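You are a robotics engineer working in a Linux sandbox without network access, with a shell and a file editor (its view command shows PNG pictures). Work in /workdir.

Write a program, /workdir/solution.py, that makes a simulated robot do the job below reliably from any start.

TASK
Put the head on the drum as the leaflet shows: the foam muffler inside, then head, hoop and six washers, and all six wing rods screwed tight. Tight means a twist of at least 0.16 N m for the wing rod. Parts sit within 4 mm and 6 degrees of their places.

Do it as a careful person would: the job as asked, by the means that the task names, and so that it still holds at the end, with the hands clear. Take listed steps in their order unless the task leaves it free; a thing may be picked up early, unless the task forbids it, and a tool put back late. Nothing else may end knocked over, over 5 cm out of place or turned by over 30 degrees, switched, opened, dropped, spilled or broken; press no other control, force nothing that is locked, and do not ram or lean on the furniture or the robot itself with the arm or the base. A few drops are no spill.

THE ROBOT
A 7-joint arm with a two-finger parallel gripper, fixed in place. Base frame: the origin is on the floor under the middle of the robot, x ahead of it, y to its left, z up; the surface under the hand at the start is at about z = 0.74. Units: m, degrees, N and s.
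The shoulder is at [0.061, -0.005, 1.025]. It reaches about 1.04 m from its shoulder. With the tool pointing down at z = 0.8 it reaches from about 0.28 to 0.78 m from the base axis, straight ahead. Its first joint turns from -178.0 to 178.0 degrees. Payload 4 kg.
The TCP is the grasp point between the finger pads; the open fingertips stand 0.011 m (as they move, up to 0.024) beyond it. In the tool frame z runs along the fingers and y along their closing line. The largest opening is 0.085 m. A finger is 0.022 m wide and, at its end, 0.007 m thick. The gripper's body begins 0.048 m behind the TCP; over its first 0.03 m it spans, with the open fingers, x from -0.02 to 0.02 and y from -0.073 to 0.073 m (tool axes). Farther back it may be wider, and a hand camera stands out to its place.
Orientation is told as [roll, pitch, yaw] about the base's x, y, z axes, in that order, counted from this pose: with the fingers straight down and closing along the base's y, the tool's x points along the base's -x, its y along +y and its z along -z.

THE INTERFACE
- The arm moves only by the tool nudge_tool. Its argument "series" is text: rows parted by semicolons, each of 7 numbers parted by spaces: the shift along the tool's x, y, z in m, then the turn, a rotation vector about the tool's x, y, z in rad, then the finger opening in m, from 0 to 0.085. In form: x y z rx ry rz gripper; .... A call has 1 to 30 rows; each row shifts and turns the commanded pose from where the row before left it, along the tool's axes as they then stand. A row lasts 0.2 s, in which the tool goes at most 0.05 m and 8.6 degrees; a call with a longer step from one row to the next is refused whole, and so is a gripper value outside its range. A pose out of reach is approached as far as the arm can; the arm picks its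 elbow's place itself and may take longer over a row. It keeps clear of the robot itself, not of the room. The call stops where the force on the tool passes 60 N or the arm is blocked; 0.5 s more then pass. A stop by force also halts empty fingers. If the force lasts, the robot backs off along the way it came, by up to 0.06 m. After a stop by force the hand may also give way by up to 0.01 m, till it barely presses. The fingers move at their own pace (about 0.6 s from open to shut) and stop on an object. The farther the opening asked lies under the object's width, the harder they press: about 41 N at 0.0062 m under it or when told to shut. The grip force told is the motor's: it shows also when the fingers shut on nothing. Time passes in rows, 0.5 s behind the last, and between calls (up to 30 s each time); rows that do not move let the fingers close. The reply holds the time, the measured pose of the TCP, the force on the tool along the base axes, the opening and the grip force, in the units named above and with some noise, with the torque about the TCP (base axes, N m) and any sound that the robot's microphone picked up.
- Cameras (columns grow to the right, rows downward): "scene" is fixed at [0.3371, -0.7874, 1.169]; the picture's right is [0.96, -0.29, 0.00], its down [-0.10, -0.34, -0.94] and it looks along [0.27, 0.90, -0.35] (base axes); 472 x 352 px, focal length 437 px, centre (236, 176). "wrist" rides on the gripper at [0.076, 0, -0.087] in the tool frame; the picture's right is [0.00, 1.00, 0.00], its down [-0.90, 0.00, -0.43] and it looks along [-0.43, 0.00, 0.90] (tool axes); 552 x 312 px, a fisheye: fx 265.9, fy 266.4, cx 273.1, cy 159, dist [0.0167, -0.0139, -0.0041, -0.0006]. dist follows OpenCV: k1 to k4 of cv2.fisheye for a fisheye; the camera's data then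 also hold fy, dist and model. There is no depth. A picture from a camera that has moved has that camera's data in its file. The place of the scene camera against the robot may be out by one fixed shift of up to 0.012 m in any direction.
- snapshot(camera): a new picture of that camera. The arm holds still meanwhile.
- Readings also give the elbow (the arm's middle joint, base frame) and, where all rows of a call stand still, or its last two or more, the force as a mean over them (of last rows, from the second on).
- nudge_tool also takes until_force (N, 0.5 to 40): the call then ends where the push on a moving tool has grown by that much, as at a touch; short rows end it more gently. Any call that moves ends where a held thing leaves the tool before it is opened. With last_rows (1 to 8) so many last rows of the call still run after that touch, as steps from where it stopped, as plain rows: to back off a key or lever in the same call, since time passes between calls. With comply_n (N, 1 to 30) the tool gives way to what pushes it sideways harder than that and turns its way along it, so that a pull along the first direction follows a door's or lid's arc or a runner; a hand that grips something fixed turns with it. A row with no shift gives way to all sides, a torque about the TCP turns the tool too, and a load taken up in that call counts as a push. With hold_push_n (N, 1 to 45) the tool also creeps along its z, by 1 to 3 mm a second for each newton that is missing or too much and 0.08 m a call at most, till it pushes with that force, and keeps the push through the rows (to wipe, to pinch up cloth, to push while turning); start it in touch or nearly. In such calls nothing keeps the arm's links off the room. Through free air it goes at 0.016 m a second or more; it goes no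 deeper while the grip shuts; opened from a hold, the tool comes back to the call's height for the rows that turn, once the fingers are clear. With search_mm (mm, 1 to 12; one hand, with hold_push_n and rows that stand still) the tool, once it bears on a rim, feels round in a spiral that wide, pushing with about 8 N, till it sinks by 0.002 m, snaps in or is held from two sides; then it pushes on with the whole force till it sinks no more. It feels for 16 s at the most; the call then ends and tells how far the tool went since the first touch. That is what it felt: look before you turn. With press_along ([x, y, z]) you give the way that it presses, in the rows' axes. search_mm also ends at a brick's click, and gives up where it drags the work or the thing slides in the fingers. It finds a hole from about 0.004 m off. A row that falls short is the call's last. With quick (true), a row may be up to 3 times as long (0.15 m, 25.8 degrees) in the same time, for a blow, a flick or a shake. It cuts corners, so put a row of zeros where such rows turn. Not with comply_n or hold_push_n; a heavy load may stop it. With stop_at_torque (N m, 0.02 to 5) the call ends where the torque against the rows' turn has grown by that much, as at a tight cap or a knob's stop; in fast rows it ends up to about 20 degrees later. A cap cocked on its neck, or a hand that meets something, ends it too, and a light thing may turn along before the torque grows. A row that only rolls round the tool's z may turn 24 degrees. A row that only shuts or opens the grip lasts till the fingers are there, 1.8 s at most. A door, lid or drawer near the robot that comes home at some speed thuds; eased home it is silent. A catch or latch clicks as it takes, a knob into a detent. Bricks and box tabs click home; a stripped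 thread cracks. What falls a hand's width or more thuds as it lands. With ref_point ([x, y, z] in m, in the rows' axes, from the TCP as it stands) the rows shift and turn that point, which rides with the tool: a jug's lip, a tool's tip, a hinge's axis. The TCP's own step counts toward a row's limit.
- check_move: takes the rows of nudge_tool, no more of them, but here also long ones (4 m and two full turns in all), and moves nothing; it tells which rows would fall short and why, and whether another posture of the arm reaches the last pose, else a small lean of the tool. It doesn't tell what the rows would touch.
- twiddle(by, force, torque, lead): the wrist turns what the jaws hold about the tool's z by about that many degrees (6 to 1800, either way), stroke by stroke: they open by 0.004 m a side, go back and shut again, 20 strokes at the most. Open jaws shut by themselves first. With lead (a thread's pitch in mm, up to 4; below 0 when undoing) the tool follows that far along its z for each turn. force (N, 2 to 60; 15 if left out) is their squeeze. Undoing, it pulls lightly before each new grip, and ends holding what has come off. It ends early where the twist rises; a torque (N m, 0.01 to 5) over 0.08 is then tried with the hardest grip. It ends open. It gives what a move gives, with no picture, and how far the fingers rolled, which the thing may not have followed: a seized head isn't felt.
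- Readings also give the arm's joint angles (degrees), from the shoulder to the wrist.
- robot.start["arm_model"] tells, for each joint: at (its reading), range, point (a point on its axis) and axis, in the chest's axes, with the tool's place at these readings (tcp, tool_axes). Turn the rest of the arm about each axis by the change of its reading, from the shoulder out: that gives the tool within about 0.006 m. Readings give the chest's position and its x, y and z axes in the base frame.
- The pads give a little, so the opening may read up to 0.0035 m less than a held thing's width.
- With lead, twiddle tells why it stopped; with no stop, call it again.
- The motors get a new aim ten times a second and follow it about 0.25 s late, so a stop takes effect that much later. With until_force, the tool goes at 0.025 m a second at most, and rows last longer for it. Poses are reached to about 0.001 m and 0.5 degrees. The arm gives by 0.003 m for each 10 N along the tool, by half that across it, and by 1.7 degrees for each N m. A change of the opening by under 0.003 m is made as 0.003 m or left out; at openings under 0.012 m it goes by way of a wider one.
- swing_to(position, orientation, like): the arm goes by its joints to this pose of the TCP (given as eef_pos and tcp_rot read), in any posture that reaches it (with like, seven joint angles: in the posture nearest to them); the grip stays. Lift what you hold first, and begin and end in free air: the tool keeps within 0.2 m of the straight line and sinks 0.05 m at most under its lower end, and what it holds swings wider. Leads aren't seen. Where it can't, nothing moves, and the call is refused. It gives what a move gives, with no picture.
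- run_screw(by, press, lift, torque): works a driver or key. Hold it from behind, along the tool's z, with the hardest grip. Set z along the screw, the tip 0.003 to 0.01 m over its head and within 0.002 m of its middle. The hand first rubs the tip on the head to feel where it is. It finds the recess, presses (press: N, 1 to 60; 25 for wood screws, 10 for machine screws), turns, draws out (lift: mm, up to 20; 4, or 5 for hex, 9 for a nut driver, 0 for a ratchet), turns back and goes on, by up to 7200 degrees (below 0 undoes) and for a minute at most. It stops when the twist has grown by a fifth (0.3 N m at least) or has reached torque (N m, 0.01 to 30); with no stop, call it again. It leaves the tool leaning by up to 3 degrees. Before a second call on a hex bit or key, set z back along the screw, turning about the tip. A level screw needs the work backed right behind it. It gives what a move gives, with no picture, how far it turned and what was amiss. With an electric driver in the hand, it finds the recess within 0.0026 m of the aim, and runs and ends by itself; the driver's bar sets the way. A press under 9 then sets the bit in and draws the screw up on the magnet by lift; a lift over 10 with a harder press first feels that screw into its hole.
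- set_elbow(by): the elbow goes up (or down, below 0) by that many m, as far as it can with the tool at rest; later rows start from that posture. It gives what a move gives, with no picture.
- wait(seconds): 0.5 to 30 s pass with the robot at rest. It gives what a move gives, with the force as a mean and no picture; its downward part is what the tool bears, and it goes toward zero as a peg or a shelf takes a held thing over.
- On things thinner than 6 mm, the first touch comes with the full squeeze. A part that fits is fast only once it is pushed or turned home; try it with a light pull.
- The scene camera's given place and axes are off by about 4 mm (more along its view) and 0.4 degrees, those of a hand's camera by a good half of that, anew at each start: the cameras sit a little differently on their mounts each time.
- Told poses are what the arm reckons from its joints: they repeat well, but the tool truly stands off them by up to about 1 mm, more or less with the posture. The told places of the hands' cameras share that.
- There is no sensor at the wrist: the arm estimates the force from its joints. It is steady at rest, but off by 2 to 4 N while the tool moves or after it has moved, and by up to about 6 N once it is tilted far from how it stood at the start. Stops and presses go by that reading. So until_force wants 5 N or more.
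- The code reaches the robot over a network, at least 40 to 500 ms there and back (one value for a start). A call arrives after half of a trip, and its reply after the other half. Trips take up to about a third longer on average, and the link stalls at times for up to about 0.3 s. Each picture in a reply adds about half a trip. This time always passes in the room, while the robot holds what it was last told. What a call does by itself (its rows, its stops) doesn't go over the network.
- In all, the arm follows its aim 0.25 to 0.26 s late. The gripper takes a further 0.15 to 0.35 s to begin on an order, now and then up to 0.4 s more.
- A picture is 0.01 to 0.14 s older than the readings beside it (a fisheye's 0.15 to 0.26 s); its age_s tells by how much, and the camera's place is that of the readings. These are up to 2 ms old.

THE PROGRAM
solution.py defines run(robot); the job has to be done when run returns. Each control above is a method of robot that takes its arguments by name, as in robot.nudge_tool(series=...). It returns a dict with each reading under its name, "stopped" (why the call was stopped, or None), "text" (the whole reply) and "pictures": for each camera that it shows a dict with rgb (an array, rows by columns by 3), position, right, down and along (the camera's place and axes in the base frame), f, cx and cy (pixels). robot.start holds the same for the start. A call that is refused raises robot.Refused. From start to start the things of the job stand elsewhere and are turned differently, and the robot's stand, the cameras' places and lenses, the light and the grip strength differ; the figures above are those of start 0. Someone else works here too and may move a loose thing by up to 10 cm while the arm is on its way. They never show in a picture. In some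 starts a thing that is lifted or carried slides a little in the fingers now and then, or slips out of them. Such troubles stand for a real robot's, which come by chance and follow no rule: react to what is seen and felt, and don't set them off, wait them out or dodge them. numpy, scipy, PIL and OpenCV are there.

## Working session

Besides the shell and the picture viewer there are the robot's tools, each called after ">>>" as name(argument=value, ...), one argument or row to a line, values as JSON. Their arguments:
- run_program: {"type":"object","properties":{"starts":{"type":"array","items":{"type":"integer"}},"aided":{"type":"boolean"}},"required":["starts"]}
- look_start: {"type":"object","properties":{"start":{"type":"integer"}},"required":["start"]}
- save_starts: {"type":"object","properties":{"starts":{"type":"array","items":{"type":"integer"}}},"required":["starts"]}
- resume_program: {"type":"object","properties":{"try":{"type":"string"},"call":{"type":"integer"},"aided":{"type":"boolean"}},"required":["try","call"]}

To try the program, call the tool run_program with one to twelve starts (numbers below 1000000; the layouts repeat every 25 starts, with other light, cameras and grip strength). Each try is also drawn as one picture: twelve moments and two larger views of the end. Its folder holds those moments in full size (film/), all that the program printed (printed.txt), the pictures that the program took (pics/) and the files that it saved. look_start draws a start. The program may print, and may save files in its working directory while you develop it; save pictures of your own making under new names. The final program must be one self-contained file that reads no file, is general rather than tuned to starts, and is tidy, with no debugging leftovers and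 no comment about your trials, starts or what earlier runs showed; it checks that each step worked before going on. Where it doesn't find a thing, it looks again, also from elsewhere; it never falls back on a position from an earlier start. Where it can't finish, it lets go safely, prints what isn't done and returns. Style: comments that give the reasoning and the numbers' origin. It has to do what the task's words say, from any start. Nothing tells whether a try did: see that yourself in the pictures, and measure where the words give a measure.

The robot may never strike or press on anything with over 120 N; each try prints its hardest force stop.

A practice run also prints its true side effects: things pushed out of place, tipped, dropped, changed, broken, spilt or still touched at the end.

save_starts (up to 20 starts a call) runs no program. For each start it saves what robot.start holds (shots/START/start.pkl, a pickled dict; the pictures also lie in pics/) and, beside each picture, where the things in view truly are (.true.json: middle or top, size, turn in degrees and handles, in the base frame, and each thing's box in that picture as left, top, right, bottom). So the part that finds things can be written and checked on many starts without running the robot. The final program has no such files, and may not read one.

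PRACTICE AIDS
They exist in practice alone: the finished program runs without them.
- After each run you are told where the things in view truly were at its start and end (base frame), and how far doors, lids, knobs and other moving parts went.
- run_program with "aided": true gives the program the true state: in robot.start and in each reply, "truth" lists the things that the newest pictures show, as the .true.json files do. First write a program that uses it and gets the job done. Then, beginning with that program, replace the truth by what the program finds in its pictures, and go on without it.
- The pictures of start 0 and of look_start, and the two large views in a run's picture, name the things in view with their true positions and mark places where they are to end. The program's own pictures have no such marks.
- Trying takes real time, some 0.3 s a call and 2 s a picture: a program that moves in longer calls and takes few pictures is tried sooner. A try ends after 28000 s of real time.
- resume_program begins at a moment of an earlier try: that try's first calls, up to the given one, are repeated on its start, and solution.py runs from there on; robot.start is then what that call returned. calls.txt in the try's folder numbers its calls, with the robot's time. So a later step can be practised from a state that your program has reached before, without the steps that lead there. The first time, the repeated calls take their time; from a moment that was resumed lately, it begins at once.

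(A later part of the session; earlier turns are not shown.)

```bash
cd /workdir; cat src/f_fit.py src/g_rods.py src/h_things.py
```

```text
# ---------------------------------------------------------------------------- fitting shapes to pictures

def ring(radius, z=0.0, centre=(0.0, 0.0), n=24):
    t = np.arange(n) * 2 * np.pi / n
    return np.column_stack([centre[0] + radius * np.cos(t), centre[1] + radius * np.sin(t), np.full(n, z)])


def barrel(radius, low, high, n=24):
    return np.vstack([ring(radius, low, n=n), ring(radius, high, n=n)])


class Shape:
    """What a thing looks like: convex parts in its own frame, and the paint (a channel of View) that is
    high on it. Of a solid only the common outline of the parts shows, else each part's own; outlines
    nearer to its axis than `core` are left out."""

    def __init__(self, parts, paint=None, solid=True, core=0.0):
        self.parts, self.paint, self.solid, self.core = parts, paint, solid, core


def outline(view, shape, p, R):
    """Visible points along the shape's outline, in its frame, with their outward normals in the picture."""
    hulls, points, normals, owner = [], [], [], []
    for k, part in enumerate(shape.parts):
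        pixels = view.project(p + part @ R.T)
        order = cv2.convexHull(pixels.astype(np.float32), returnPoints=False).ravel()
        order = np.append(order, order[0])
        sides = np.diff(pixels[order], axis=0)
        lengths = np.hypot(*sides.T) + 1e-9
        outward = sides[:, ::-1] * [1, -1] / lengths[:, None]
        hulls.append((outward, (outward * pixels[order[:-1]]).sum(1)))
        walked = np.cumsum(lengths)
        marks = np.linspace(0, walked[-1], int(np.clip(walked[-1] / 2.5, 8, 120)), endpoint=False)
        i = np.searchsorted(walked, marks, side="right")
        back = ((walked[i] - marks) / lengths[i])[:, None]
        points.append(part[order[i]] * back + part[order[i + 1]] * (1 - back))
        normals.append(outward[i])
        owner.append(np.full(len(i), k))
    points, normals, owner = np.vstack(points), np.vstack(normals), np.concatenate(owner)
    world = p + points @ R.T
    pixels = view.project(world)
    keep = view.shows(world, pixels) & (np.hypot(points[:, 0], points[:, 1]) >= shape.core)
    if shape.solid:
        for k, (outward, offsets) in enumerate(hulls):
            keep &= (owner == k) | (((pixels + 1.5 * normals) @ outward.T - offsets).max(1) > 0)
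    return points[keep], normals[keep]


def edges_near(view, paint, pixels, normals, span):
    """For each outline point, how far out along its normal the clearest edge lies, and how clear it is
    (0 to 1). A paint is a channel that is high inside the body; without one, any change of colour counts."""
    steps = np.arange(-span - 1, span + 1.1, 0.5)
    profile = view.sample(getattr(view, paint or "smooth"), pixels[:, None] + normals[:, None] * steps[:, None])
    drop = profile[:, :-4] - profile[:, 4:]
    if paint:
        drop = np.maximum(drop, 0)
    else:
        drop = np.linalg.norm(drop, axis=-1) / (profile.mean((1, 2))[:, None] + 20)
    steps = steps[2:-2]
    peaks = np.zeros(drop.shape, bool)
    peaks[:, 1:-1] = (drop[:, 1:-1] >= drop[:, :-2]) & (drop[:, 1:-1] > drop[:, 2:])
    merit = peaks * drop / (drop + 0.25) * np.exp(-0.5 * (steps / span) ** 2)
    i, rows = np.clip(merit.argmax(1), 1, len(steps) - 2), np.arange(len(drop))
    before, top, after = drop[rows, i - 1], drop[rows, i], drop[rows, i + 1]
    fine = 0.25 * (after - before) / np.maximum(2 * top - before - after, 1e-6)
    return steps[i] + np.clip(fine, -0.25, 0.25), peaks[rows, i] * np.clip(top / 0.15 - 0.4, 0, 1)


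def fit(views, shape, p, R, play, spans=(5, 3, 2, 2)):
    """Pulls a shape's outline onto the edges in the pictures, searching so many pixels to either side in
    each round. The paint tells which edge is meant, but misplaces it by a pixel, so the narrow rounds do
    without. `play` is how far the guess may be out along and about the base axes (m, degrees; 0 holds it).
    Gives the pose and the share of the visible outline that lies on an edge."""
    scale = np.r_[play[:3], np.radians(play[3:])]
    x, share = np.zeros(6), 0.0

    def pose(x):
        return p + x[:3] * scale[:3], Rotation.from_rotvec(x[3:] * scale[3:]).as_matrix() @ R

    for span in spans:
        here, axes = pose(x)
        slopes, misses, clear = [], [], []
        for view in views:
            points, normals = outline(view, shape, here, axes)
            if not len(points):
                continue
            arms = points @ axes.T
            pixels = view.project(here + arms)
            miss, clearness = edges_near(view, shape.paint if span > 2 else None, pixels, normals, span)
            push = np.stack([((view.project(here + arms + 1e-4 * e) - pixels) * normals).sum(1) / 1e-4
                             for e in np.eye(3)], 1)
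            slopes.append(np.hstack([push, np.cross(arms, push)]) * scale)
            misses.append(miss)
            clear.append(clearness)
        if sum(map(len, misses)) < 8:
            return p, R, 0.0
        J, miss, clear = np.vstack(slopes), np.concatenate(misses), np.concatenate(clear)
        step = np.zeros(6)
        for width in span * np.array([2.0, 0.8, 0.5, 0.35, 0.3]):
            # Neighbouring points err together, so each counts as if it were a few pixels unsure.
            weight = 0.3 * clear / (1 + ((miss - J @ step) / width) ** 2) ** 2
            step = np.linalg.solve(J.T @ (J * weight[:, None]) + np.eye(6), J.T @ (weight * miss) - x)
        x = x + step
        share = np.mean(clear * (np.abs(miss - J @ step) < 1))
    return (*pose(x), share)


def seek(views, paint, marks, guess, reach, yaws=(0,)):
    """Slides and turns a pattern of marks (x, y, z, weight) within reach of the guess to where it
    gathers most paint."""
    steps = np.arange(-reach, reach + 0.001, 0.003)
    grid = guess + np.array([(x, y, 0) for x in steps for y in steps])
    images = [cv2.GaussianBlur(getattr(view, paint), (0, 0), 1.5) * view.free for view in views]
    scores = np.zeros((len(yaws), len(grid)))
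    for score, yaw in zip(scores, yaws):
        points = grid[:, None] + marks[:, :3] @ turn(UP, yaw).T
        for view, image in zip(views, images):
            score += view.sample(image, view.project(points)) @ marks[:, 3]
    k, i = np.unravel_index(np.argmax(scores), scores.shape)
    return grid[i], turn(UP, yaws[k])


def votes(views, images, points):
    """The mean of the images over the pictures that show each point. Near pictures count more, and one
    picture alone is held in doubt."""
    total, weights = np.zeros(len(points)), np.zeros(len(points))
    for view, image in zip(views, images):
        pixels = view.project(points)
        weight = view.shows(points, pixels) * 0.06 / ((points - view.origin) ** 2).sum(1)
        total += weight * view.sample(image, pixels)
        weights += weight
    return total / (weights + 1)


def peaks(points, scores, least, apart):
    """The best-scoring points, no two nearer than `apart`."""
    points = points[scores > least][np.argsort(-scores[scores > least])]
    found = []
    while len(points):
        found.append(points[0])
        points = points[np.linalg.norm(points - points[0], axis=1) > apart]
    return found


# ---------------------------------------------------------------------------- finding the wing rods

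class Rod:
    """A wing rod. Its frame sits in the middle of the wing, with z toward the tip and x along the wing.
    The wing is 32 x 7 mm and reaches from z = -7 to 9 mm, then come a neck, a collar and the shank."""
    TOP, COLLAR, TIP = -0.007, 0.023, 0.058
    SHAPE = Shape([np.array([(sx * x, sy * 0.0035, z) for sx in (-1, 1) for sy in (-1, 1) for x, z in
                             ((0.0145, -0.007), (0.016, -0.005), (0.016, 0.0035), (0.0145, 0.0055), (0.005, 0.009))]),
                   barrel(0.0038, 0.009, 0.02, 12), barrel(0.0063, 0.02, COLLAR, 12),
                   np.vstack([barrel(0.00225, COLLAR, 0.054, 12), ring(0.001, TIP, n=6)])], "rod")
    STEM_SHAPE = Shape(SHAPE.parts[2:], "rod")
    # Balls that fill the wing and the stem.
    WING = np.array([(x, y, z, 0.0015) for x in np.linspace(-0.0135, 0.0135, 6) for y in (-0.002, 0.002)
                     for z in (-0.005, -0.0005, 0.004)])
    STEM = np.array([(0, 0, z, 0.004 if z < 0.023 else 0.00225) for z in np.linspace(0.011, 0.056, 16)])
    BALLS = np.vstack([WING, STEM])

    def __init__(self, p, R, hole=None, merit=0.0, share=0.0):
        self.p, self.R, self.hole, self.merit, self.share = p, R, hole, merit, share
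        self.axis, self.tip = R[:, 2], p + R[:, 2] * self.TIP
        neck, collar = p + 0.007 * self.axis, p + self.COLLAR * self.axis
        self.solids = [Box(p, R, [0.016, 0.0035, 0.007]), Cylinder(neck, collar, 0.005),
                       Cylinder(collar, self.tip, 0.00225)]

    def polished(self, views, play):
        p, R, share = fit(views, self.SHAPE, self.p, self.R, play, spans=(3, 2, 2))
        return Rod(p, R, self.hole, self.merit, share)


def rod_merit(views, evidence, places, axes):
    """For rods at these poses: the area (mm2, as a mean over the pictures) of rod-like pixels that each
    would cover, less that of others."""
    points = places[:, None] + Rod.BALLS[:, :3] @ axes.transpose(0, 2, 1)
    n, merit = len(Rod.WING), np.zeros(len(places))
    for view, image in zip(views, evidence):
        sight = np.abs(unit(places.mean(0) - view.origin) @ axes)
        pixels = view.project(points)
        values = view.sample(image, pixels) * view.shows(points, pixels)
        merit += values[:, :n].mean(1) * (sight @ [7 * 14, 32 * 14, 32 * 7])
        merit += values[:, n:] @ Rod.STEM[:, 3] * 6000 * np.sqrt(1.0001 - sight[:, 2] ** 2)
    return merit / len(views)


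def loose_rod(views, evidence, spot, solids):
    """The rod that best fits the pictures with its wing near the spot: random tries, narrowed down in
    rounds about the best few of them. Cutting into a solid or floating costs merit."""
    rng = np.random.default_rng(0)
    axes = Rotation.random(1500, rng).as_matrix()
    axes = axes[(axes[:, 2, 2] < 0.5) & (spot[2] + Rod.TIP * axes[:, 2, 2] > TABLE - 0.008)]
    places = spot + rng.normal(0, 0.002, (len(axes), 3))
    for spread, kept in ((1, 24), (0.8, 16), (0.6, 10), (0.45, 6), (0.3, 4), (0.2, 3), (0.1, 2), (0, 1)):
        gap = clearance(places, axes, Rod.BALLS, solids)
        merit = rod_merit(views, evidence, places, axes) - 20000 * np.maximum(np.abs(gap) - 0.0015, 0)
        best = np.resize(np.argsort(-merit)[:kept], 300)
        size = spread * (np.arange(300) >= kept)[:, None] * rng.uniform(0.3, 1.2, (300, 1))
        places = places[best] + size * rng.normal(0, 0.003, (300, 3))
        axes = axes[best] @ Rotation.from_rotvec(size * rng.normal(0, [0.12, 0.12, 0.5], (300, 3))).as_matrix()
    return Rod(places[0], axes[0], None, merit.max()).polished(views, [0.002] * 3 + [8] * 3)


def standing_rod(views, evidence, place, hole=None):
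    """The upright rod that best fits the pictures with its wing at this place."""
    axes = np.array([frame(-UP, heading(yaw)) for yaw in range(0, 180, 5)])
    merit = rod_merit(views, evidence, np.tile(place, (len(axes), 1)), axes)
    return Rod(place, axes[merit.argmax()], hole, merit.max()).polished(views, [0.002, 0.002, 0, 0, 0, 8])


def rod_evidence(view):
    return (cv2.GaussianBlur(view.rod, (0, 0), 1.0) - 0.4) * view.free


def erase(view, image, rod):
    mask = np.zeros(image.shape, np.uint8)
    for part in Rod.SHAPE.parts:
        cv2.fillConvexPoly(mask, cv2.convexHull(view.project(rod.p + part @ rod.R.T).round().astype(np.int32)), 1)
    image[cv2.dilate(mask, np.ones((5, 5))) > 0] = 0


def find_rods(views, board, corner, far_corner, others):
    """All rods whose wings are in this part of the board's frame and not in one of the other things."""
    points = board.grid(corner, far_corner, 0.004, np.arange(TABLE + 0.004, 0.82, 0.005))
    # A wing is at most half its length off what it rests on, or a neck's length over the rack.
    gap = gaps(points[:, None], 0, board.solids)
    points = points[(gap > 0.002) & ((gap < 0.018) | (board.rack.distance(points) < 0.03))]
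    points = points[gaps(points[:, None], 0, others) > 0.002]
    evidence = [rod_evidence(view) for view in views]

    def blobs(points):
        return votes(views, [cv2.GaussianBlur(image, (0, 0), 3.5) for image in evidence], points)

    rods = []
    for spot in peaks(points, blobs(points), 0.05, 0.012)[:30]:
        near = [k for k, view in enumerate(views) if view.shows(spot, view.project(spot))]
        near = sorted(near, key=lambda k: np.linalg.norm(views[k].origin - spot))[:4]
        if len(near) < 2 or blobs(spot[None])[0] < 0.04:        # it was part of a rod found before
            continue
        seen = [views[k] for k in near], [evidence[k] for k in near]
        rod = loose_rod(*seen, spot, board.solids)
        for k, hole in enumerate(board.rack_holes):
            if np.linalg.norm(hole + UP * Rod.COLLAR - spot) < 0.018:
                racked = standing_rod(*seen, hole + UP * Rod.COLLAR, k)
                rod = max(rod, racked, key=lambda r: r.merit * r.share * (1.0 if r is rod else 1.25))
        rod.n = len(near)
        if rod.merit > 70 and rod.share > 0.42:
            rods.append(rod)
            for view, image in zip(views, evidence):
                erase(view, image, rod)
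        else: REJ.append(rod)
    return rods
REJ=[]


# ---------------------------------------------------------------------------- finding the other things

def six(radius=0.121):
    """The places of the lugs or the ears about the drum's axis."""
    return np.array([radius * heading(60 * k) for k in range(6)])


def marks(*rings):
    return np.vstack([np.column_stack([points, np.full(len(points), weight / len(points))])
                      for points, weight in rings])


def spots(inner, outer):
    """Marks for six round steel parts: paint at the inner radius and none at the outer, away from the drum."""
    on = np.vstack([ring(inner, centre=c, n=4) for c in six()])
    off = np.vstack([ring(outer, centre=c, n=6) for c in six()])
    return marks((on, 1), (off[np.hypot(off[:, 0], off[:, 1]) > 0.12], -1))


# The frames of the shell, the hoop and the head are at the lugs' tops, the ears' tops and the film.
LUG_TOP, EAR_TOP, FILM_TOP, SHELL_FLOOR = 0.812, 0.828, 0.830, 0.766        # with all parts in place
EAR_ON_BOARD, FILM_ON_PEDESTAL = 0.768, 0.800
SHELL = Shape([ring(r, centre=c) for c in six() for r in (0.008, 0.0045)], solid=False, core=0.116)
HOOP = Shape([ring(r, centre=c) for c in six() for r in (0.012, 0.0047)], solid=False, core=0.116)
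EAR = Shape([ring(r, centre=(0.121, 0)) for r in (0.012, 0.0047)], solid=False, core=0.116)
DOT = Shape([ring(0.032, n=48)], "dark")
HEAD = Shape([ring(0.032, n=48), barrel(0.107, -0.013, -0.004, 96)], solid=False)
HOLE = Shape([ring(0.0028)], "dark")
WASHER = Shape([barrel(0.008, -0.0045, 0.0045)], "red")      # its body; a stem goes 3 mm further down
MUFFLER = Shape([barrel(0.0275, -0.0305, 0.0305, 48)], "foam")
PATTERNS = {SHELL: ("steel", spots(0.0055, 0.012), range(0, 60, 2)),
            HOOP: ("steel", spots(0.0085, 0.016), range(0, 60, 2)),
            DOT: ("dark", marks((ring(0.027), 1), (ring(0.012), 0.5), (ring(0.038), -1.5)), [0])}
FLAT = [0.003, 0.003, 0, 0, 0, 2]       # play for a thing that lies level at a known height


def find_round(views, shape, guess, least):
    """The shell, the hoop or the head's dot at the height of the guess: first near it, then as far off
    as someone may have moved it. Gives its pose, or None."""
    paint, pattern, yaws = PATTERNS[shape]
    for reach in (0.012, 0.12):
        p, R, share = fit(views, shape, *seek(views, paint, pattern, guess, reach, yaws), FLAT, (4, 3, 2, 2))
        LOG('   round', round(share, 2), p.round(4), round(bearing(R[:, 0]), 2))
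        if share > least:
            return p, R
    return None


def red_spots(view):
    """The pixels at the middles of red blobs, with their areas."""
    red = ndimage.binary_fill_holes((view.red > 0.12) & (view.warm > 0.25) & (view.free > 0))
    _, _, stats, centres = cv2.connectedComponentsWithStats(red.astype(np.uint8))
    return zip(centres[1:], stats[1:, cv2.CC_STAT_AREA])


def level_washers(view, z):
    """The washers that stand level with their middles at this height, wholly in the picture."""
    found = []
    for pixel, area in red_spots(view):
        p = view.on_level(pixel, z)
        radius = 0.008 * view.focal[0] / np.linalg.norm(p - view.origin)
        if 0.7 < area / (np.pi * radius ** 2) < 1.9:
            p, _, share = fit([view], WASHER, p, np.eye(3), FLAT, (3, 2, 2))
            if share > 0.6 and view.sample(view.free, view.project(p + ring(0.01))).min() > 0.5:
                found.append(p)
    return found


def calibrate(views, board):
    """The camera's seat error and the board's place that best explain where the row of washers shows in
    pictures taken with the hand turned different ways. None if too few washers show."""
    z, seen = Board.STRIP_TOP + 0.0045, []
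    for view in views:
        for p in level_washers(view, z):
            k = np.argmin([np.linalg.norm(p - seat) for seat in board.washer_seats])
            if np.linalg.norm(p - board.washer_seats[k]) < 0.022:
                seen.append((view, k, view.project(p)))
    if len(seen) < 8:
        return None
    # How far the camera may sit off (as stated), and the board as its outline gave it.
    play = np.array([0.002, 0.002, 0.003, 0.004, 0.004, 0.004, 0.1, 0.1, 10])

    def misses(x):
        for view in views:
            view.seat(x[:6] * play[:6])
        seats = board.moved(*(x[6:] * play[6:])).washer_seats
        return np.concatenate([(view.project(at(seats[k], z)) - pixel) / 0.3 for view, k, pixel in seen] + [x])

    x = least_squares(misses, np.zeros(9), loss="soft_l1").x
    LOG('cal', len(seen), np.abs(misses(x)[:-9]).mean() * .3, x * play)
    return x[:6] * play[:6], board.moved(*(x[6:] * play[6:]))


def aligned(views, board):
    """The board turned about its washers and shifted so that the rack's holes are where they show."""
    pairs = [(seat, seat, 0.1) for seat in board.washer_seats]
    for view in views:
        for hole in board.rack_holes:
            if angle(view.origin - hole, UP) < 35:
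                p, _, share = fit([view], HOLE, hole, np.eye(3), [0.006, 0.006, 0, 0, 0, 0], (7, 4, 2, 2))
                if share > 0.85 and view.sample(view.free, view.project(p + ring(0.005))).min() > 0.5:
                    pairs.append((hole, p, 1))

    def misses(x):
        other = board.moved(*x)
        return np.concatenate([(other.place(*board.local(old)) - new)[:2] * weight / 0.0005
                               for old, new, weight in pairs])

    LOG('aligned', len(pairs) - 6)
    return board.moved(*least_squares(misses, np.zeros(3), loss="cauchy", x_scale=[1e-3, 1e-3, 0.1]).x)


def find_muffler(views, board, corner, far_corner):
    """The muffler's pose, standing or lying in this part of the board's frame, or None."""
    points = board.grid(corner, far_corner, 0.008, [0.768, 0.784, 0.797])
    scores = votes(views, [cv2.GaussianBlur(view.foam, (0, 0), 14) for view in views], points)
    for spot in peaks(points, scores, 0.3, 0.04)[:3]:
        near = sorted(views, key=lambda view: np.linalg.norm(view.origin - spot))[:3]
        options = [fit(near, MUFFLER, spot, R, [0.01] * 3 + [12] * 3, (14, 9, 5, 3, 2, 2))
                   for R in [np.eye(3)] + [frame(heading(yaw), UP) for yaw in range(0, 180, 30)]]
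        p, R, share = max(options, key=lambda option: option[2])
        LOG('   muffler', np.round([o[2] for o in options], 2), p.round(4), round(angle(R[:, 2], UP)))
        if share > 0.5:
            return p, R
    return None


def find_cloths(views, board):
    """The cloths beyond either end of the board, as heaps."""
    heaps = []
    for near, far in ((0.42, 0.7), (-0.7, -0.42)):
        points = board.grid((-0.36, near), (0.2, far), 0.012, np.arange(0.746, 0.81, 0.012))
        points = points[votes(views, [view.cloth for view in views], points) > 0.55]
        if len(points):
            heaps.append(Heap(points, 0.008))
    return heaps
```

```bash
cd /workdir; cat src/i_plan.py src/j_bench.py src/k_rack.py
```

```text
# ---------------------------------------------------------------------------- planning grasps

class Hold:
    """A way to take a thing: the tool's pose, the thing's width between the pads, the opening to come in
    with, the way out, and the thing's pose in the tool's frame."""

    def __init__(self, p, R, width, opening, way, thing_p, thing_R):
        self.p, self.R, self.width, self.opening, self.way = p, R, width, opening, way
        self.inner_p, self.inner_R = R.T @ (thing_p - p), R.T @ thing_R

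    def load(self, balls):
        return np.column_stack([self.inner_p + balls[:, :3] @ self.inner_R.T, balls[:, 3]])

    def tool_pose(self, p, R):
        """Where the tool has to be for the thing to have this pose."""
        axes = R @ self.inner_R.T
        return p - axes @ self.inner_p, axes

    def thing_pose(self, p, R):
        return p + R @ self.inner_p, R @ self.inner_R


def patch(half, low, high):
    return np.array([(u, s) for u in np.arange(0.0005 - half, half, 0.001) for s in np.arange(low, high, 0.001)])


# Where the pads can bear on a rod: the width, the turns of the closing line about the rod's axis, the face
# (mm by mm, across and along the rod), the area of it that makes a sure hold, and what they must stay off.
ENDS = (0.032, [0, 180], patch(0.0035, -0.0045, 0.004), 50, patch(0.001, 0.06, 0.061))
FLATS = (0.007, [90, 270], patch(0.015, -0.0065, 0.006), 150, patch(0.006, 0.012, 0.024))
SHANK = (0.0045, range(0, 360, 15), patch(0.002, 0.026, 0.054), 64, patch(0.008, 0.0, 0.025))


def holds_on(rod, face):
    """Tool poses that put the pads on that face of the rod and point downward: the places, the axes, how
    sure each hold is (up to 1), and a number shared by those with the same axes."""
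    width, rolls, points, enough, off_limits = face
    shifts = np.array([(x, z) for x in np.arange(-0.012, 0.0121, 0.002) for z in np.arange(-0.012, 0.0121, 0.001)])
    middle = points.mean(0)
    found = []
    for roll in rolls:
        for swing in range(-105, 106, 15):
            local = turn(UP, roll - 90) @ turn([0, 1, 0], swing)
            axes = rod.R @ local
            if axes[2, 2] > -0.4 or abs(axes[2, 1]) > 0.75:
                continue
            c, s = heading(swing)[:2]

            def covered(plane):
                across, along = ((plane - middle) @ [[c, s], [-s, c]]).T
                return ((np.abs(across - shifts[:, :1]) < 0.011) & (along < shifts[:, 1:])).sum(1)

            sure = np.minimum(covered(points) / enough, 1) * (covered(off_limits) == 0)
            for (x, z), value in zip(shifts[sure > 0.5], sure[sure > 0.5]):
                tcp = rod.p + rod.axis * middle[1] + axes @ [x, 0, z - tip_reach(width)]
                # Of equally sure holds, those in the middle of the pads forgive most.
                found.append((tcp, axes, value - 5 * abs(x) - 2 * abs(z - 0.006), roll * 1000 + swing))
    return [np.array(column) for column in zip(*found)]


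def rod_holds(rod, faces, fixed, loose, arm, upright):
    """Holds on the rod that the hand can reach and leave, best first. `fixed` solids must not be touched,
    but the fingertips may go down to a floor; `loose` ones are avoided where that can be. With `upright`,
    holds count less the more the tool would have to lean to stand the rod up."""
    options = []
    for face in faces:
        columns = holds_on(rod, face)
        if not columns:
            continue
        opening = max(face[0] + 0.008, 0.015)
        hand = hand_shape(opening)
        fine = clearance(columns[0], columns[1], hand_shape(face[0])[TIP_CORNERS], fixed) > -0.0002
        places, axes, sure, group = [column[fine] for column in columns]
        if not len(places):
            continue
        room = clearance(places + UP * 0.003, axes, hand, fixed)
        elbow_room = clearance(places + UP * 0.003, axes, hand, loose)
        lean = np.degrees(np.arccos(-axes[:, 2, 2]))
        merit = 3 * sure + 700 * np.minimum(room, 0.003) + 600 * np.clip(elbow_room, -0.003, 0.003) - (lean / 50) ** 2
        if upright:
            merit -= (np.degrees(np.arccos(np.clip(axes[:, :, 2] @ rod.axis, -1, 1))) / 55) ** 2
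            merit += 0.7 * (axes[:, :, 0] @ rod.axis > -0.3)         # the camera sees the tip
        merit[room < 0.0012] = -np.inf
        for g in np.unique(group):
            i = np.flatnonzero(group == g)[np.argmax(merit[group == g])]
            if np.isfinite(merit[i]):
                options.append((merit[i], places[i], axes[i], face[0], opening, elbow_room[i]))
    for merit, p, R, width, opening, elbow_room in sorted(options, key=lambda option: -option[0]):
        if arm.posture(p, R) is None:
            continue
        lying = clearance(rod.p, rod.R, Rod.BALLS, fixed)
        for way in [UP] if rod.hole is not None else [UP, -R[:, 2], unit(UP - 3 * at(R[:, 2], 0))]:
            path = np.array([way * d for d in (0.008, 0.016, 0.025, 0.035, 0.05)]
                            + [way * 0.05 + UP * h for h in (0.02, 0.05)])
            if clearance(p + path, R, hand_shape(opening), fixed).min() > 0.001 \
                    and clearance(p + path, R, hand_shape(opening), loose).min() > min(elbow_room, 0.001) - 0.001 \
                    and clearance(rod.p + path, rod.R, Rod.BALLS, fixed).min() > min(lying, 0) - 0.001 \
                    and arm.posture(p + path[-2], R) is not None:
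                hold = Hold(p, R, width, opening, way, rod.p, rod.R)
                hold.merit, hold.crowded = merit, elbow_room < 0
                yield hold
                break


def best_placing(hold, poses, solids, arm, least_gap):
    """Of the thing's poses (cost, place, axes), the one that the hand can best bring it down to and let go
    at, as (cost, index); None if there is none."""
    options = []
    for k, (cost, p, R) in enumerate(poses):
        p, R = hold.tool_pose(p, R)
        gap = clearance(p + np.outer([0, 0.02], UP), R, hand_shape(hold.opening), solids).min()
        if gap > least_gap:
            # The last joint is near its limit when the camera is on the robot's side of the tool.
            inward = -unit(at(p, 0)) @ R[:, 0]
            options.append((cost + 4000 * max(0.008 - gap, 0) + 10 * inward, k, p, R))
    best, checked = None, 0
    for cost, k, p, R in sorted(options, key=lambda option: option[0]):
        q = arm.posture(p, R)
        if q is not None and arm.posture(p + UP * 0.04, R) is not None:
            best, checked = min(best or (np.inf, k), (cost + arm.strain(q), k)), checked + 1
            if checked == 25:
                break
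    return best


# ---------------------------------------------------------------------------- looking about

class Bench:
    """What is known of the things on the table, and the ways to look at them."""

    def __init__(self, robot):
        self.robot, self.arm = robot, Arm(robot)
        self.mount = np.zeros(6)
        self.gain = colour_gain(robot.start["pictures"]["wrist"]["rgb"])
        self.board = self.shell = self.head = self.hoop = self.muffler = None
        self.rods, self.cloths = [], []

    def parts(self):
        """The shell with its lugs, the head and the hoop, as solids."""
        solids = []
        if self.shell is not None:
            p, R = self.shell
            solids += [post(p, Board.TOP, 0.829, 0.1015)]
            solids += [Box(p + R @ (lug * 0.94) - UP * 0.02, R @ turn(UP, 60 * k), [0.016, 0.008, 0.02])
                       for k, lug in enumerate(six())]
        if self.head is not None:
            solids += [post(self.head, self.head[2] - 0.013, self.head[2], 0.107)]
        if self.hoop is not None:
            p, R = self.hoop
            solids += [post(p, p[2] - 0.014, p[2] + 0.016, 0.106)]
            solids += [post(p + R @ ear, p[2] - 0.003, p[2], 0.012) for ear in six()]
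        if self.muffler is not None:
            p, R = self.muffler
            solids += [Cylinder(p - 0.0305 * R[:, 2], p + 0.0305 * R[:, 2], 0.0275)]
        return solids

    def fixed(self):
        """All that the hand must not touch."""
        return self.board.solids + [self.board.leaflet] + self.parts() \
            + [solid for rod in self.rods if rod.hole is not None for solid in rod.solids]

    def loose(self):
        """What takes no harm from a light touch."""
        return self.cloths + [solid for rod in self.rods if rod.hole is None for solid in rod.solids]

    def solids(self):
        return self.fixed() + self.loose() if self.board else []

    def go(self, p, R):
        self.arm.travel(p, R, self.solids())

    def picture(self, screened=False):
        """A picture from where the hand is. `screened` takes the drum's parts to hide what is behind them."""
        arm = self.arm
        arm.rest()          # the picture is up to 0.26 s older than the readings
        screens = self.board.solids + self.parts() * screened if self.board else []
        reply = self.robot.snapshot(camera="wrist")
        KEEP(self, reply)
        return View(reply["pictures"]["wrist"], self.mount, self.gain, (arm.p, arm.R, arm.opening), screens)

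    def vantage(self, eye, target, yaws=(0, 25, -25, 50, -50, 80, -80, 115, -115)):
        """A pose of the tool that has its camera at the eye and the target clear of the fingers in the
        picture, or None. The camera is best on the far side of the tool, for the last joint's sake."""
        arm, solids, hand = self.arm, self.solids(), hand_shape(round(self.arm.grip, 3))
        options = [tool(bearing(eye) + 180 + yaw, -lean) for yaw in yaws for lean in (12, 2, 24, -10, 36, -22, 48)]
        if len(yaws) > 1 and abs(arm.q[6]) < 110 and arm.aim_R[2, 2] < -0.75:
            options.insert(0, arm.aim_R)
        for R in options:
            x, y, z = R.T @ unit(target - eye)
            p = eye - R @ CAMERA
            if 3 < np.degrees(np.arctan2(-x, z)) < 29 and abs(y) < 0.45 \
                    and clearance(p, R, hand, solids) > 0.012 and arm.posture(p, R) is not None:
                return p, R
        return None

    def look(self, target, offset, screened=False, **options):
        """A picture of the target from this offset in the board's axes, or from higher up or nearer to
        the robot if need be."""
        self.arm.grip = 0.085
        eye = target + self.board.axes @ offset
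        for up, back in ((0, 0), (0.02, 0), (0, 0.03), (0.04, 0), (0.02, 0.06), (0.07, 0.03), (0.04, 0.12)):
            pose = self.vantage(eye + UP * up - unit(at(eye, 0)) * back, target, **options)
            if pose is not None:
                self.go(*pose)
                return self.picture(screened)
        raise Failed("there is no place to look from")

    def find_the_board(self):
        """The board from the first picture or, failing that, from pictures all round."""
        arm = self.arm
        views = [View(self.robot.start["pictures"]["wrist"], self.mount, self.gain, (arm.p, arm.R, arm.opening))]
        board, share = find_board(views)
        for azimuth in (0, 45, -45, 85, -85):
            if share > 0.28:
                break
            self.go(0.5 * heading(azimuth) + UP * 1.08, tool(azimuth + 180, -15))
            views.append(self.picture())
            board, share = find_board(views)
        if share <= 0.28:
            raise Failed("the work board is not in sight")
        self.board = board
        # Until they are looked at, the big parts are taken to be where the board has room for them.
        self.shell = board.place(0.035, 0, LUG_TOP), board.axes
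        self.hoop = board.place(0.025, -0.295, EAR_ON_BOARD), board.axes
        self.head = board.place(0.022, 0.295, FILM_ON_PEDESTAL)

    def calibrate(self):
        views = []
        for shift in (0.0, 0.03, -0.03):
            row = self.board.place(Board.ROW, -0.29 + shift, Board.STRIP_TOP)
            for yaw, offset in ((-85, (0, -0.03, 0.2)), (0, (0, 0, 0.18)), (85, (0, 0.03, 0.2))):
                views.append(self.look(row, offset, yaws=[yaw]))
            result = calibrate(views, self.board)
            if result is not None:
                self.mount, self.board = result
                return views
        raise Failed("the washers are not in sight")

    def survey(self, wide=False):
        """Looks over the table before the board and the board about the rack or, with `wide`, over all
        of the board; notes the cloths, the muffler if it is still out, and the rods."""
        board = self.board
        front = (-0.4, -0.25, -0.08, 0.07, 0.21, 0.34, 0.47) if wide else (-0.12, 0.05, 0.2, 0.33, 0.46)
        stops = [(-0.25, b) for b in front] + [(-0.085, b) for b in reversed(front) if wide or b > 0]
        stops += [(0.08, b) for b in front if wide]
        views = []
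        for a, b in stops:
            views.append(self.look(board.place(a + 0.02, b, 0.76), (-0.02, 0, 0.25), screened=True))
        self.cloths = find_cloths(views, board)
        if not wide:
            self.board = board = aligned(views, board)
        self.note_muffler(views)
        corners = ((-0.36, -0.55), (0.2, 0.6)) if wide else ((-0.35, -0.25), (0.03, 0.55))
        self.rods = find_rods(views, board, *corners, self.parts() + self.cloths)
        SHOW(self, 'survey')

    def note_muffler(self, views):
        self.muffler = find_muffler(views, self.board, (-0.36, -0.4), (0.0, 0.4))

    def study(self, p):
        """Looks closely at the rods about a place, from the side that the rack doesn't hide, and gives the
        one nearest to it, if any."""
        a, b, _ = self.board.local(p)
        side = 1 if a > Board.ROW else -1
        views = [self.look(p, offset, screened=True) for offset in
                 ((0.012 * side, -0.055, 0.155), (0.055 * side, 0, 0.155), (0.012 * side, 0.055, 0.155))]
        found = find_rods(views, self.board, (a - 0.075, b - 0.075), (a + 0.075, b + 0.075),
                          self.parts() + self.cloths)
        self.rods = found + [rod for rod in self.rods if np.linalg.norm(rod.p - p) > 0.035
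                             and all(np.linalg.norm(rod.p - new.p) > 0.018 for new in found)]
        SHOW(self, 'study', found)
        return min([rod for rod in found if np.linalg.norm(rod.p - p) < 0.05],
                   key=lambda rod: np.linalg.norm(rod.p - p), default=None)


# ---------------------------------------------------------------------------- standing the rods in the rack

class Racking:
    """The rods lie about, but can be screwed in only when held from above. So each is taken with the tool
    leaning toward its tip, turned upright and stood in the rack. One that lies badly for that is first
    laid down elsewhere."""
    DEPTH = 0.016       # how far into its hole a rod is put before it is let slide home

    def __init__(self, bench):
        self.bench, self.arm = bench, bench.arm

    def handy(self, hole):
        """Whether the tool reaches a rod in this hole pointing straight down."""
        p = self.bench.board.rack_holes[hole] + UP * 0.09
        return self.arm.posture(p, tool(bearing(p) + 180)) is not None

    def hole_poses(self, holes):
        """Poses of a rod put into these holes, each with a cost: far holes are a last resort, and rods
        that still lie by a hole would be harder to get at."""
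        bench, poses = self.bench, []
        for k in holes:
            hole = bench.board.rack_holes[k]
            cost = 60 * (not self.handy(k)) + sum(12 for rod in bench.rods if rod.hole is None
                                                  and np.linalg.norm((rod.p - hole)[:2]) < 0.06)
            poses += [(cost, hole + UP * (Rod.TIP - self.DEPTH), frame(-UP, heading(yaw)))
                      for yaw in range(0, 360, 15)]
        return poses

    def table_poses(self, rod):
        """Poses of the rod laid on free table with its tip pointing away from the robot."""
        bench, poses, solids = self.bench, [], self.bench.solids()
        level = turn(np.cross(rod.axis, at(rod.axis, 0) + 1e-6), angle(rod.axis, at(rod.axis, 0) + 1e-6) * 0.8) @ rod.R
        for p in bench.board.grid((-0.27, -0.3), (-0.22, 0.4), 0.04, [TABLE]):
            room = min(solid.distance(at(p, 0.76)) for solid in solids)
            for yaw in (-60, -35, 35, 60) if room > 0.06 and 0.4 < np.hypot(*p[:2]) < 0.62 else ():
                R = turn(UP, bearing(p) + yaw - bearing(level[:, 2])) @ level
                low = clearance(p, R, Rod.BALLS, [])
                poses.append((300 * max(0.1 - room, 0) + 30 * np.linalg.norm(p - rod.p), p + UP * (0.003 - low), R))
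        return poses

    def take(self, hold):
        """Grips a rod and lifts it; False if it isn't in the fingers then."""
        arm, bench = self.arm, self.bench
        arm.grip = hold.opening
        bench.go(hold.p + hold.way * 0.05, hold.R)
        arm.move(hold.p + hold.way * 0.012, step=0.015, until_force=12)
        if not arm.stopped:
            arm.refine()
            # Heights are known to a millimetre or two, so a hold that reaches to the floor feels for it.
            floor = clearance(hold.p, hold.R, hand_shape(hold.width)[TIP_CORNERS], bench.board.solids)
            beyond = floor + 0.004 if floor < 0.002 else 0.0
            arm.follow([(hold.p + UP * 0.003, hold.R), (hold.p - UP * beyond, hold.R)], step=0.002, until_force=6)
            ST(arm, 'down floor %.4f off %s' % (floor, (arm.p - hold.p).round(4)))
        if np.linalg.norm(arm.p - hold.p) < 0.007:
            if arm.stopped:
                arm.shift(UP * (floor + tip_reach(hold.width) - tip_reach(hold.opening)))
            arm.set_grip(0)
            ST(arm, 'shut')
        gripped = abs(arm.opening - hold.width) < 0.003 and arm.grip == 0
        if not gripped:
            arm.set_grip(hold.opening)
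        arm.follow([(hold.p + hold.way * 0.05, hold.R), (hold.p + hold.way * 0.05 + UP * 0.02, hold.R)], step=0.012)
        ST(arm, 'lifted'); TRUE_ROD(bench, hold)
        return gripped and abs(arm.opening - hold.width) < 0.003

    def stand(self, hold, k, pose):
        """Brings the held rod over hole k, looks at its tip and the hole, and puts it in. The camera can't
        tell how far off the tip is, so that way is felt out. False if the hole isn't found."""
        arm, bench = self.arm, self.bench
        p, R = hold.tool_pose(*pose)
        hover = self.DEPTH + 0.008
        bench.go(p + UP * hover, R)
        view = bench.picture()
        rod = Rod(*hold.thing_pose(arm.p, arm.R))
        place, axes, share = fit([view], Rod.STEM_SHAPE, rod.p, rod.R, [0.0007] * 3 + [3] * 3, (8, 5, 3, 2, 2))
        tip = Rod(place, axes).tip if share > 0.4 else rod.tip
        hole = bench.board.rack_holes[k]
        seen, _, clear = fit([view], HOLE, hole, np.eye(3), [0.001] * 3 + [0] * 3, (5, 3, 2))
        miss = at((seen if clear > 0.6 else hole) - tip, 0)
        LOG('   hover share %.2f tip moved %s hole %.2f moved %s miss %s' % (share, (tip - rod.tip).round(4), clear, (seen - hole).round(4), miss.round(4)))
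        TRUE_ROD(bench, hold, hole, miss)
        aim = at(arm.p + miss, p[2])
        ahead = unit(at(hole - view.origin, 0))
        aside = np.cross(UP, ahead)
        for x, y in ((0, 0), (2, 0), (-2, 0), (4, 0), (-4, 0), (1, 2), (1, -2), (-1, 2), (-1, -2), (6, 0), (-6, 0)):
            there = aim + (x * ahead + y * aside) / 1000
            arm.move(there + UP * (self.DEPTH + 0.004), R, step=0.004)
            arm.move(there, step=0.003, until_force=6)
            ST(arm, 'probe %d %d depth %.4f' % (x, y, there[2] + self.DEPTH - arm.p[2]))
            if arm.p[2] < there[2] + self.DEPTH - 0.008:
                return True
            arm.move(at(arm.aim_p, there[2] + self.DEPTH + 0.004))
        return False

    def release(self, hold):
        arm = self.arm
        arm.set_grip(hold.opening)
        arm.load = np.zeros((0, 4))
        arm.shift(UP * 0.05, step=0.015)

    def lay_down(self, hold, pose):
        p, R = hold.tool_pose(*pose)
        self.bench.go(p + UP * 0.03, R)
        self.arm.move(p, step=0.005, until_force=6)
        self.release(hold)
        self.bench.rods.append(Rod(*pose))

    def move_rod(self, rod, holes, force=False):
        """Puts the rod into one of these holes, or else where it lies better. False if it can't be taken."""
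        bench, arm = self.bench, self.arm
        bench.rods.remove(rod)
        fixed, loose = bench.fixed(), bench.loose()
        poses = self.hole_poses(holes)
        for hold in islice(rod_holds(rod, (ENDS, FLATS), fixed, loose, arm, True), 8):
            placing = None if hold.crowded and not force else best_placing(hold, poses, fixed + loose, arm, 0.003)
            if placing is not None:
                k, pose = holes[placing[1] // 24], poses[placing[1]][1:]
                PLAN('direct', rod, hold, k, pose, placing)
                if self.take(hold):
                    arm.load = hold.load(Rod.BALLS)
                    if self.stand(hold, k, pose):
                        self.release(hold)
                        bench.rods.append(Rod(pose[0] - UP * (Rod.TIP - Rod.COLLAR - self.DEPTH), pose[1], k))
                    else:
                        arm.shift(UP * 0.03)
                        poses = self.table_poses(rod)
                        self.lay_down(hold, poses[best_placing(hold, poses, fixed + loose, arm, -0.001)[1]][1:])
                else:
                    bench.rods.append(rod)
                return True
        poses = self.table_poses(rod)
        for hold in islice(rod_holds(rod, (ENDS, FLATS, SHANK), fixed, loose, arm, False), 8):
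            placing = None if hold.crowded and not force else best_placing(hold, poses, fixed + loose, arm, -0.001)
            if placing is not None:
                PLAN('relay', rod, hold, None, poses[placing[1]][1:], placing)
                if self.take(hold):
                    arm.load = hold.load(Rod.BALLS)
                    self.lay_down(hold, poses[placing[1]][1:])
                else:
                    bench.rods.append(rod)
                return True
        bench.rods.append(rod)
        return False

    def run(self, force=False):
        """Racks all loose rods that can be got at, those nearest to the rack first, while it is empty."""
        bench, passed = self.bench, []
        for _ in range(24):
            waiting = [rod for rod in bench.rods if rod.hole is None
                       and all(np.linalg.norm(rod.p - p) > 0.015 for p in passed)]
            if not waiting:
                return
            rod = min(waiting, key=lambda rod: bench.board.rack.distance(rod.p))
            rod = bench.study(rod.p + 0.012 * rod.axis)
            if rod is None or rod.hole is not None:
                continue
            holes = [k for k in range(6) if all(other.hole != k for other in bench.rods)]
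            if self.move_rod(rod, holes, force):
                passed = []
            else:
                LOG('no plan', bench.board.local(rod.p))
                passed.append(rod.p)
```

```bash
cd /workdir; cat exp/hooks.py exp/r1.py tools/lib.py tools/rods.py tools/mk.sh tools/p.sh /tmp/pl.py
```

```text
import pickle,time as _t
np.set_printoptions(precision=4, suppress=True, linewidth=200)
def LOG(*x):
    with open('log.txt','a') as f: print(*x,file=f)
def ST(a,tag=''):
    LOG('  ',tag,'| p',a.p,'err',((a.p-a.aim_p)*1000).round(1),'F',a.force,'op',a.opening,a.reply['grasp_force'],'q',a.q.round().astype(int),'t',a.reply['clock'], ('STOP '+a.stopped[:70]) if a.stopped else '', a.reply.get('sound',''))
NS=[0]; TRUTH=[]
def KEEP(b,rep):
    a=b.arm; NS[0]+=1
    pickle.dump(dict(pic=rep['pictures']['wrist'],p=a.p,R=a.R,q=a.q,truth=rep.get('truth'),opening=a.opening,mount=b.mount,gain=b.gain,
        board=b.board and (*b.board.origin[:2],b.board.yaw),shell=b.shell,head=b.head,hoop=b.hoop,muffler=b.muffler,t=a.reply['clock']),open('shot_%03d.pkl'%NS[0],'wb'))
    TRUTH.append(rep.get('truth') or [])
def TRUE(name,near=None,n=1):
    ts=[t for T in TRUTH[:-n-1:-1] for t in T if name in t['name']]
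    if not ts: return None
    return ts[0] if near is None else min(ts,key=lambda t:round(float(np.linalg.norm(np.array(t['centre'])-near)),3))
def SHOW(b,tag,rods=None):
    LOG(tag,'shot',NS[0],'t',b.arm.reply['clock'],'cpu %.0f'%_t.process_time())
    for rod in (b.rods if rods is None else rods)+REJ:
        c=rod.p+rod.axis*.0255; t=TRUE('rod',c,3 if rods is not None else 25)
        if any(rod is r for r in REJ) and rod.share<.3: continue
        LOG('     ','REJ' if any(rod is r for r in REJ) else 'rod',(b.board.local(c)*1000).round().astype(int),'hole',rod.hole,'tilt %.0f m %.0f s %.2f'%(angle(-rod.axis,UP),rod.merit,rod.share),
            t and 'err %s tilt %d yaw %.0f'%(((c-t['centre'])*1000).round(1),t['tilt'],wrap(bearing(rod.R[:,0])-t['yaw'],180)))
    REJ.clear()
def PLAN(kind,rod,hold,k,pose,placing):
    p,R=hold.tool_pose(*pose)
    LOG('PLAN',kind,'w',hold.width,'merit %.1f lean %.0f theta %.0f cam %.1f'%(hold.merit,angle(hold.R[:,2],-UP),angle(hold.R[:,2],rod.axis),hold.R[:,0]@rod.axis),'way',hold.way.round(1),'inner',hold.inner_p,'hole',k,'heading %.0f cost %.0f'%(bearing(R[:,2]),placing[0]),'crowded'*int(hold.crowded),'cpu %.0f'%_t.process_time())
def TRUE_ROD(b,hold,hole=None,miss=None):
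    if 'truth' not in b.robot.start: return
    if hole is None: b.picture()
    rod=Rod(*hold.thing_pose(b.arm.p,b.arm.R)); c=rod.p+rod.axis*.0255; t=TRUE('rod',c)
    if t: LOG('      in hand shot',NS[0],'true-model',((t['centre']-c)*1000).round(1),'tilt %d/%.0f'%(t['tilt'],angle(-rod.axis,UP)))
def run(robot):
    import traceback
    b=Bench(robot)
    try:
        b.find_the_board(); b.calibrate(); b.survey(); Racking(b).run(); b.survey()
    except Exception: LOG(traceback.format_exc())
    LOG('END racked',sum(r.hole is not None for r in b.rods),'of',len(b.rods),'t',b.arm.reply['clock'],'cpu %.0f'%_t.process_time())
import pickle,glob,sys,json
PIXEL_CENTRE=0.0
LOG=print
for f in sorted(glob.glob('/workdir/src/*.py')): exec(compile(open(f).read(),f,'exec'))
np.set_printoptions(precision=4,suppress=True,linewidth=170)
def shots(run,pat='*'):
    return [pickle.load(open(f,'rb')) for f in sorted(glob.glob(f'/workdir/runs/{run}/shot_{pat}.pkl'))]
def circle(c,r,n=90):
    t=np.linspace(0,2*np.pi,n); return np.array(c)+r*np.stack([np.cos(t),np.sin(t),0*t],1)
def overlay(v,curves,sc=4,crop=None):
    im=cv2.resize(np.clip(v.rgb,0,255).astype(np.uint8),None,fx=sc,fy=sc,interpolation=cv2.INTER_CUBIC)[:,:,::-1].copy()
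    cols=[(0,255,0),(255,0,255),(255,255,0),(0,0,255),(255,0,0),(0,255,255)]
    for i,c in enumerate(curves):
        u=(v.project(c)+0.5)*sc-0.5
        for x,y in u:
            if abs(x)<1e4 and abs(y)<1e4: cv2.circle(im,(int(x*16),int(y*16)),16,cols[i%6],-1,cv2.LINE_AA,4)
    if crop is not None:
        x,y,w,h=crop; x=int(np.clip(x-w/2,0,v.width-w)); y=int(np.clip(y-h/2,0,v.height-h))
        im=im[y*sc:(y+h)*sc,x*sc:(x+w)*sc]
    return im
def layout(s):
    th={}
    for cam in ['scene','wrist']:
        for t in json.load(open(f'/workdir/shots/{s%25}/pics/000_{cam}.true.json'))['things']:
            th[(t['name'],tuple(t['centre']))]=t
    th=list(th.values()); yaw={5:45,6:-45}.get(s%25,0)
    sh=[t for t in th if any(n in t['name'] for n in ('shell','hoop','head'))][0]
    off=[0.035,0] if 'shell' in sh['name'] else [0.025,-0.295] if 'hoop' in sh['name'] else [0.022,0.295]
    return at(sh['centre'],0)-turn(UP,yaw)@[*off,0],yaw,th

def mkview(s,mount=np.zeros(6),gain=None,screens=()):
    if 'pictures' in s:
        pic=s['pictures']['wrist']; hand=(np.array(s['eef_pos']),Rotation.from_euler("xyz", s["tcp_rot"], degrees=True).as_matrix() @ DOWN,s['opening'])
    else: pic=s['pic']; hand=(s['p'],s['R'],s['opening'])
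    return View(pic,mount,colour_gain(pic['rgb']) if gain is None else gain,hand,screens)
def mont(ims,cols,out='/workdir/view/a.png'):
    H=max(i.shape[0] for i in ims);W=max(i.shape[1] for i in ims)
    ims=[cv2.copyMakeBorder(i if i.ndim==3 else cv2.cvtColor(i,cv2.COLOR_GRAY2BGR),0,H-i.shape[0],0,W-i.shape[1],0) for i in ims]
    while len(ims)%cols: ims.append(np.zeros_like(ims[0]))
    cv2.imwrite(out,np.vstack([np.hstack(ims[i:i+cols]) for i in range(0,len(ims),cols)]))
def u8(x,lo=0,hi=1): return np.clip((x-lo)/(hi-lo)*255,0,255).astype(np.uint8)
def bgr(v): return np.clip(v.rgb,0,255).astype(np.uint8)[:,:,::-1].copy()
import json, pickle, numpy as np
for s in range(25):
    d=pickle.load(open(f'shots/{s}/start.pkl','rb'))
    th={}
    for cam in ['scene','wrist']:
        for t in json.load(open(f'shots/{s}/pics/000_{cam}.true.json'))['things']:
            th[(t['name'],tuple(t['centre']))]=t
    sh=[t for k,t in th.items() if 'shell' in k[0] or 'hoop' in k[0] or 'head' in k[0]][0]
    off=[0.035,0] if 'shell' in sh['name'] else [0.025,-0.295] if 'hoop' in sh['name'] else [0.022,0.295]
    yaw={5:45,6:-45}.get(s,0); c,sn=np.cos(np.radians(yaw)),np.sin(np.radians(yaw))
    o=np.array(sh['centre'][:2])-off[0]*np.array([c,sn])-off[1]*np.array([-sn,c])
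    out=[]
    for k,t in sorted(th.items()):
        if 'rod' in k[0] or 'muff' in k[0]:
            v=np.array(t['centre'][:2])-o; a,b=v@[c,sn],v@[-sn,c]
            out.append('%s(%d,%d,%d|y%d t%d)'%('M' if 'muff' in k[0] else '',a*1000,b*1000,t['centre'][2]*1000,t.get('yaw',0)-yaw,t.get('tilt',0)))
    print(s,o.round(3),' '.join(out))
#!/bin/bash
cd /workdir; cat src/*.py exp/hooks.py exp/$1.py > solution.py; python3 -m py_compile solution.py
#!/bin/bash
sed -E 's/ T \[[^]]*\]//; s/ +/ /g' /workdir/runs/$1/log.txt | cut -c1-${2:-220}
import sys; sys.path.insert(0,'/workdir/tools')
from lib import *
import time
exec(open('/workdir/exp/hooks.py').read().replace("def LOG(","def LOG_(")); 
class R_: pass
for r in map(int,sys.argv[1:]):
    o,y,g=pickle.load(open(f'/workdir/runs/020_start{r}/board.pkl','rb'))
    O,Y,_=layout(r); B=Board(*O[:2],Y); m0=np.load(f'/workdir/runs/020_start{r}/mount.npy')
    rb=R_(); rb.start=pickle.load(open(f'/workdir/shots/{r%25}/start.pkl','rb')); b=Bench(rb); b.find_the_board(); b.board=B
    S=shots(f'020_start{r}','*rods'); V=[mkview(s,m0,g,B.solids+b.parts()) for s in S]
    t0=time.time(); b.cloths=find_cloths(V,B); b.rods=find_rods(V,B,(-.35,.04),(.02,.53),b.parts()+b.cloths); print('==',r,len(b.rods),len(REJ),'%.1fs'%(time.time()-t0)); REJ.clear()
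    K=Racking(b); K.take=lambda h:False
    for rod in list(b.rods):
        if rod.hole is None:
            t0=time.time(); print((B.local(rod.p)*1000).round(),'tilt %.0f dir %.0f roll %.0f'%(angle(-rod.axis,UP),bearing(rod.axis)-Y,angle(rod.R[:,1],UP)),end=' ')
            if not K.move_rod(rod,[k for k in range(6) if all(o.hole!=k for o in b.rods)]): print('NONE')
```

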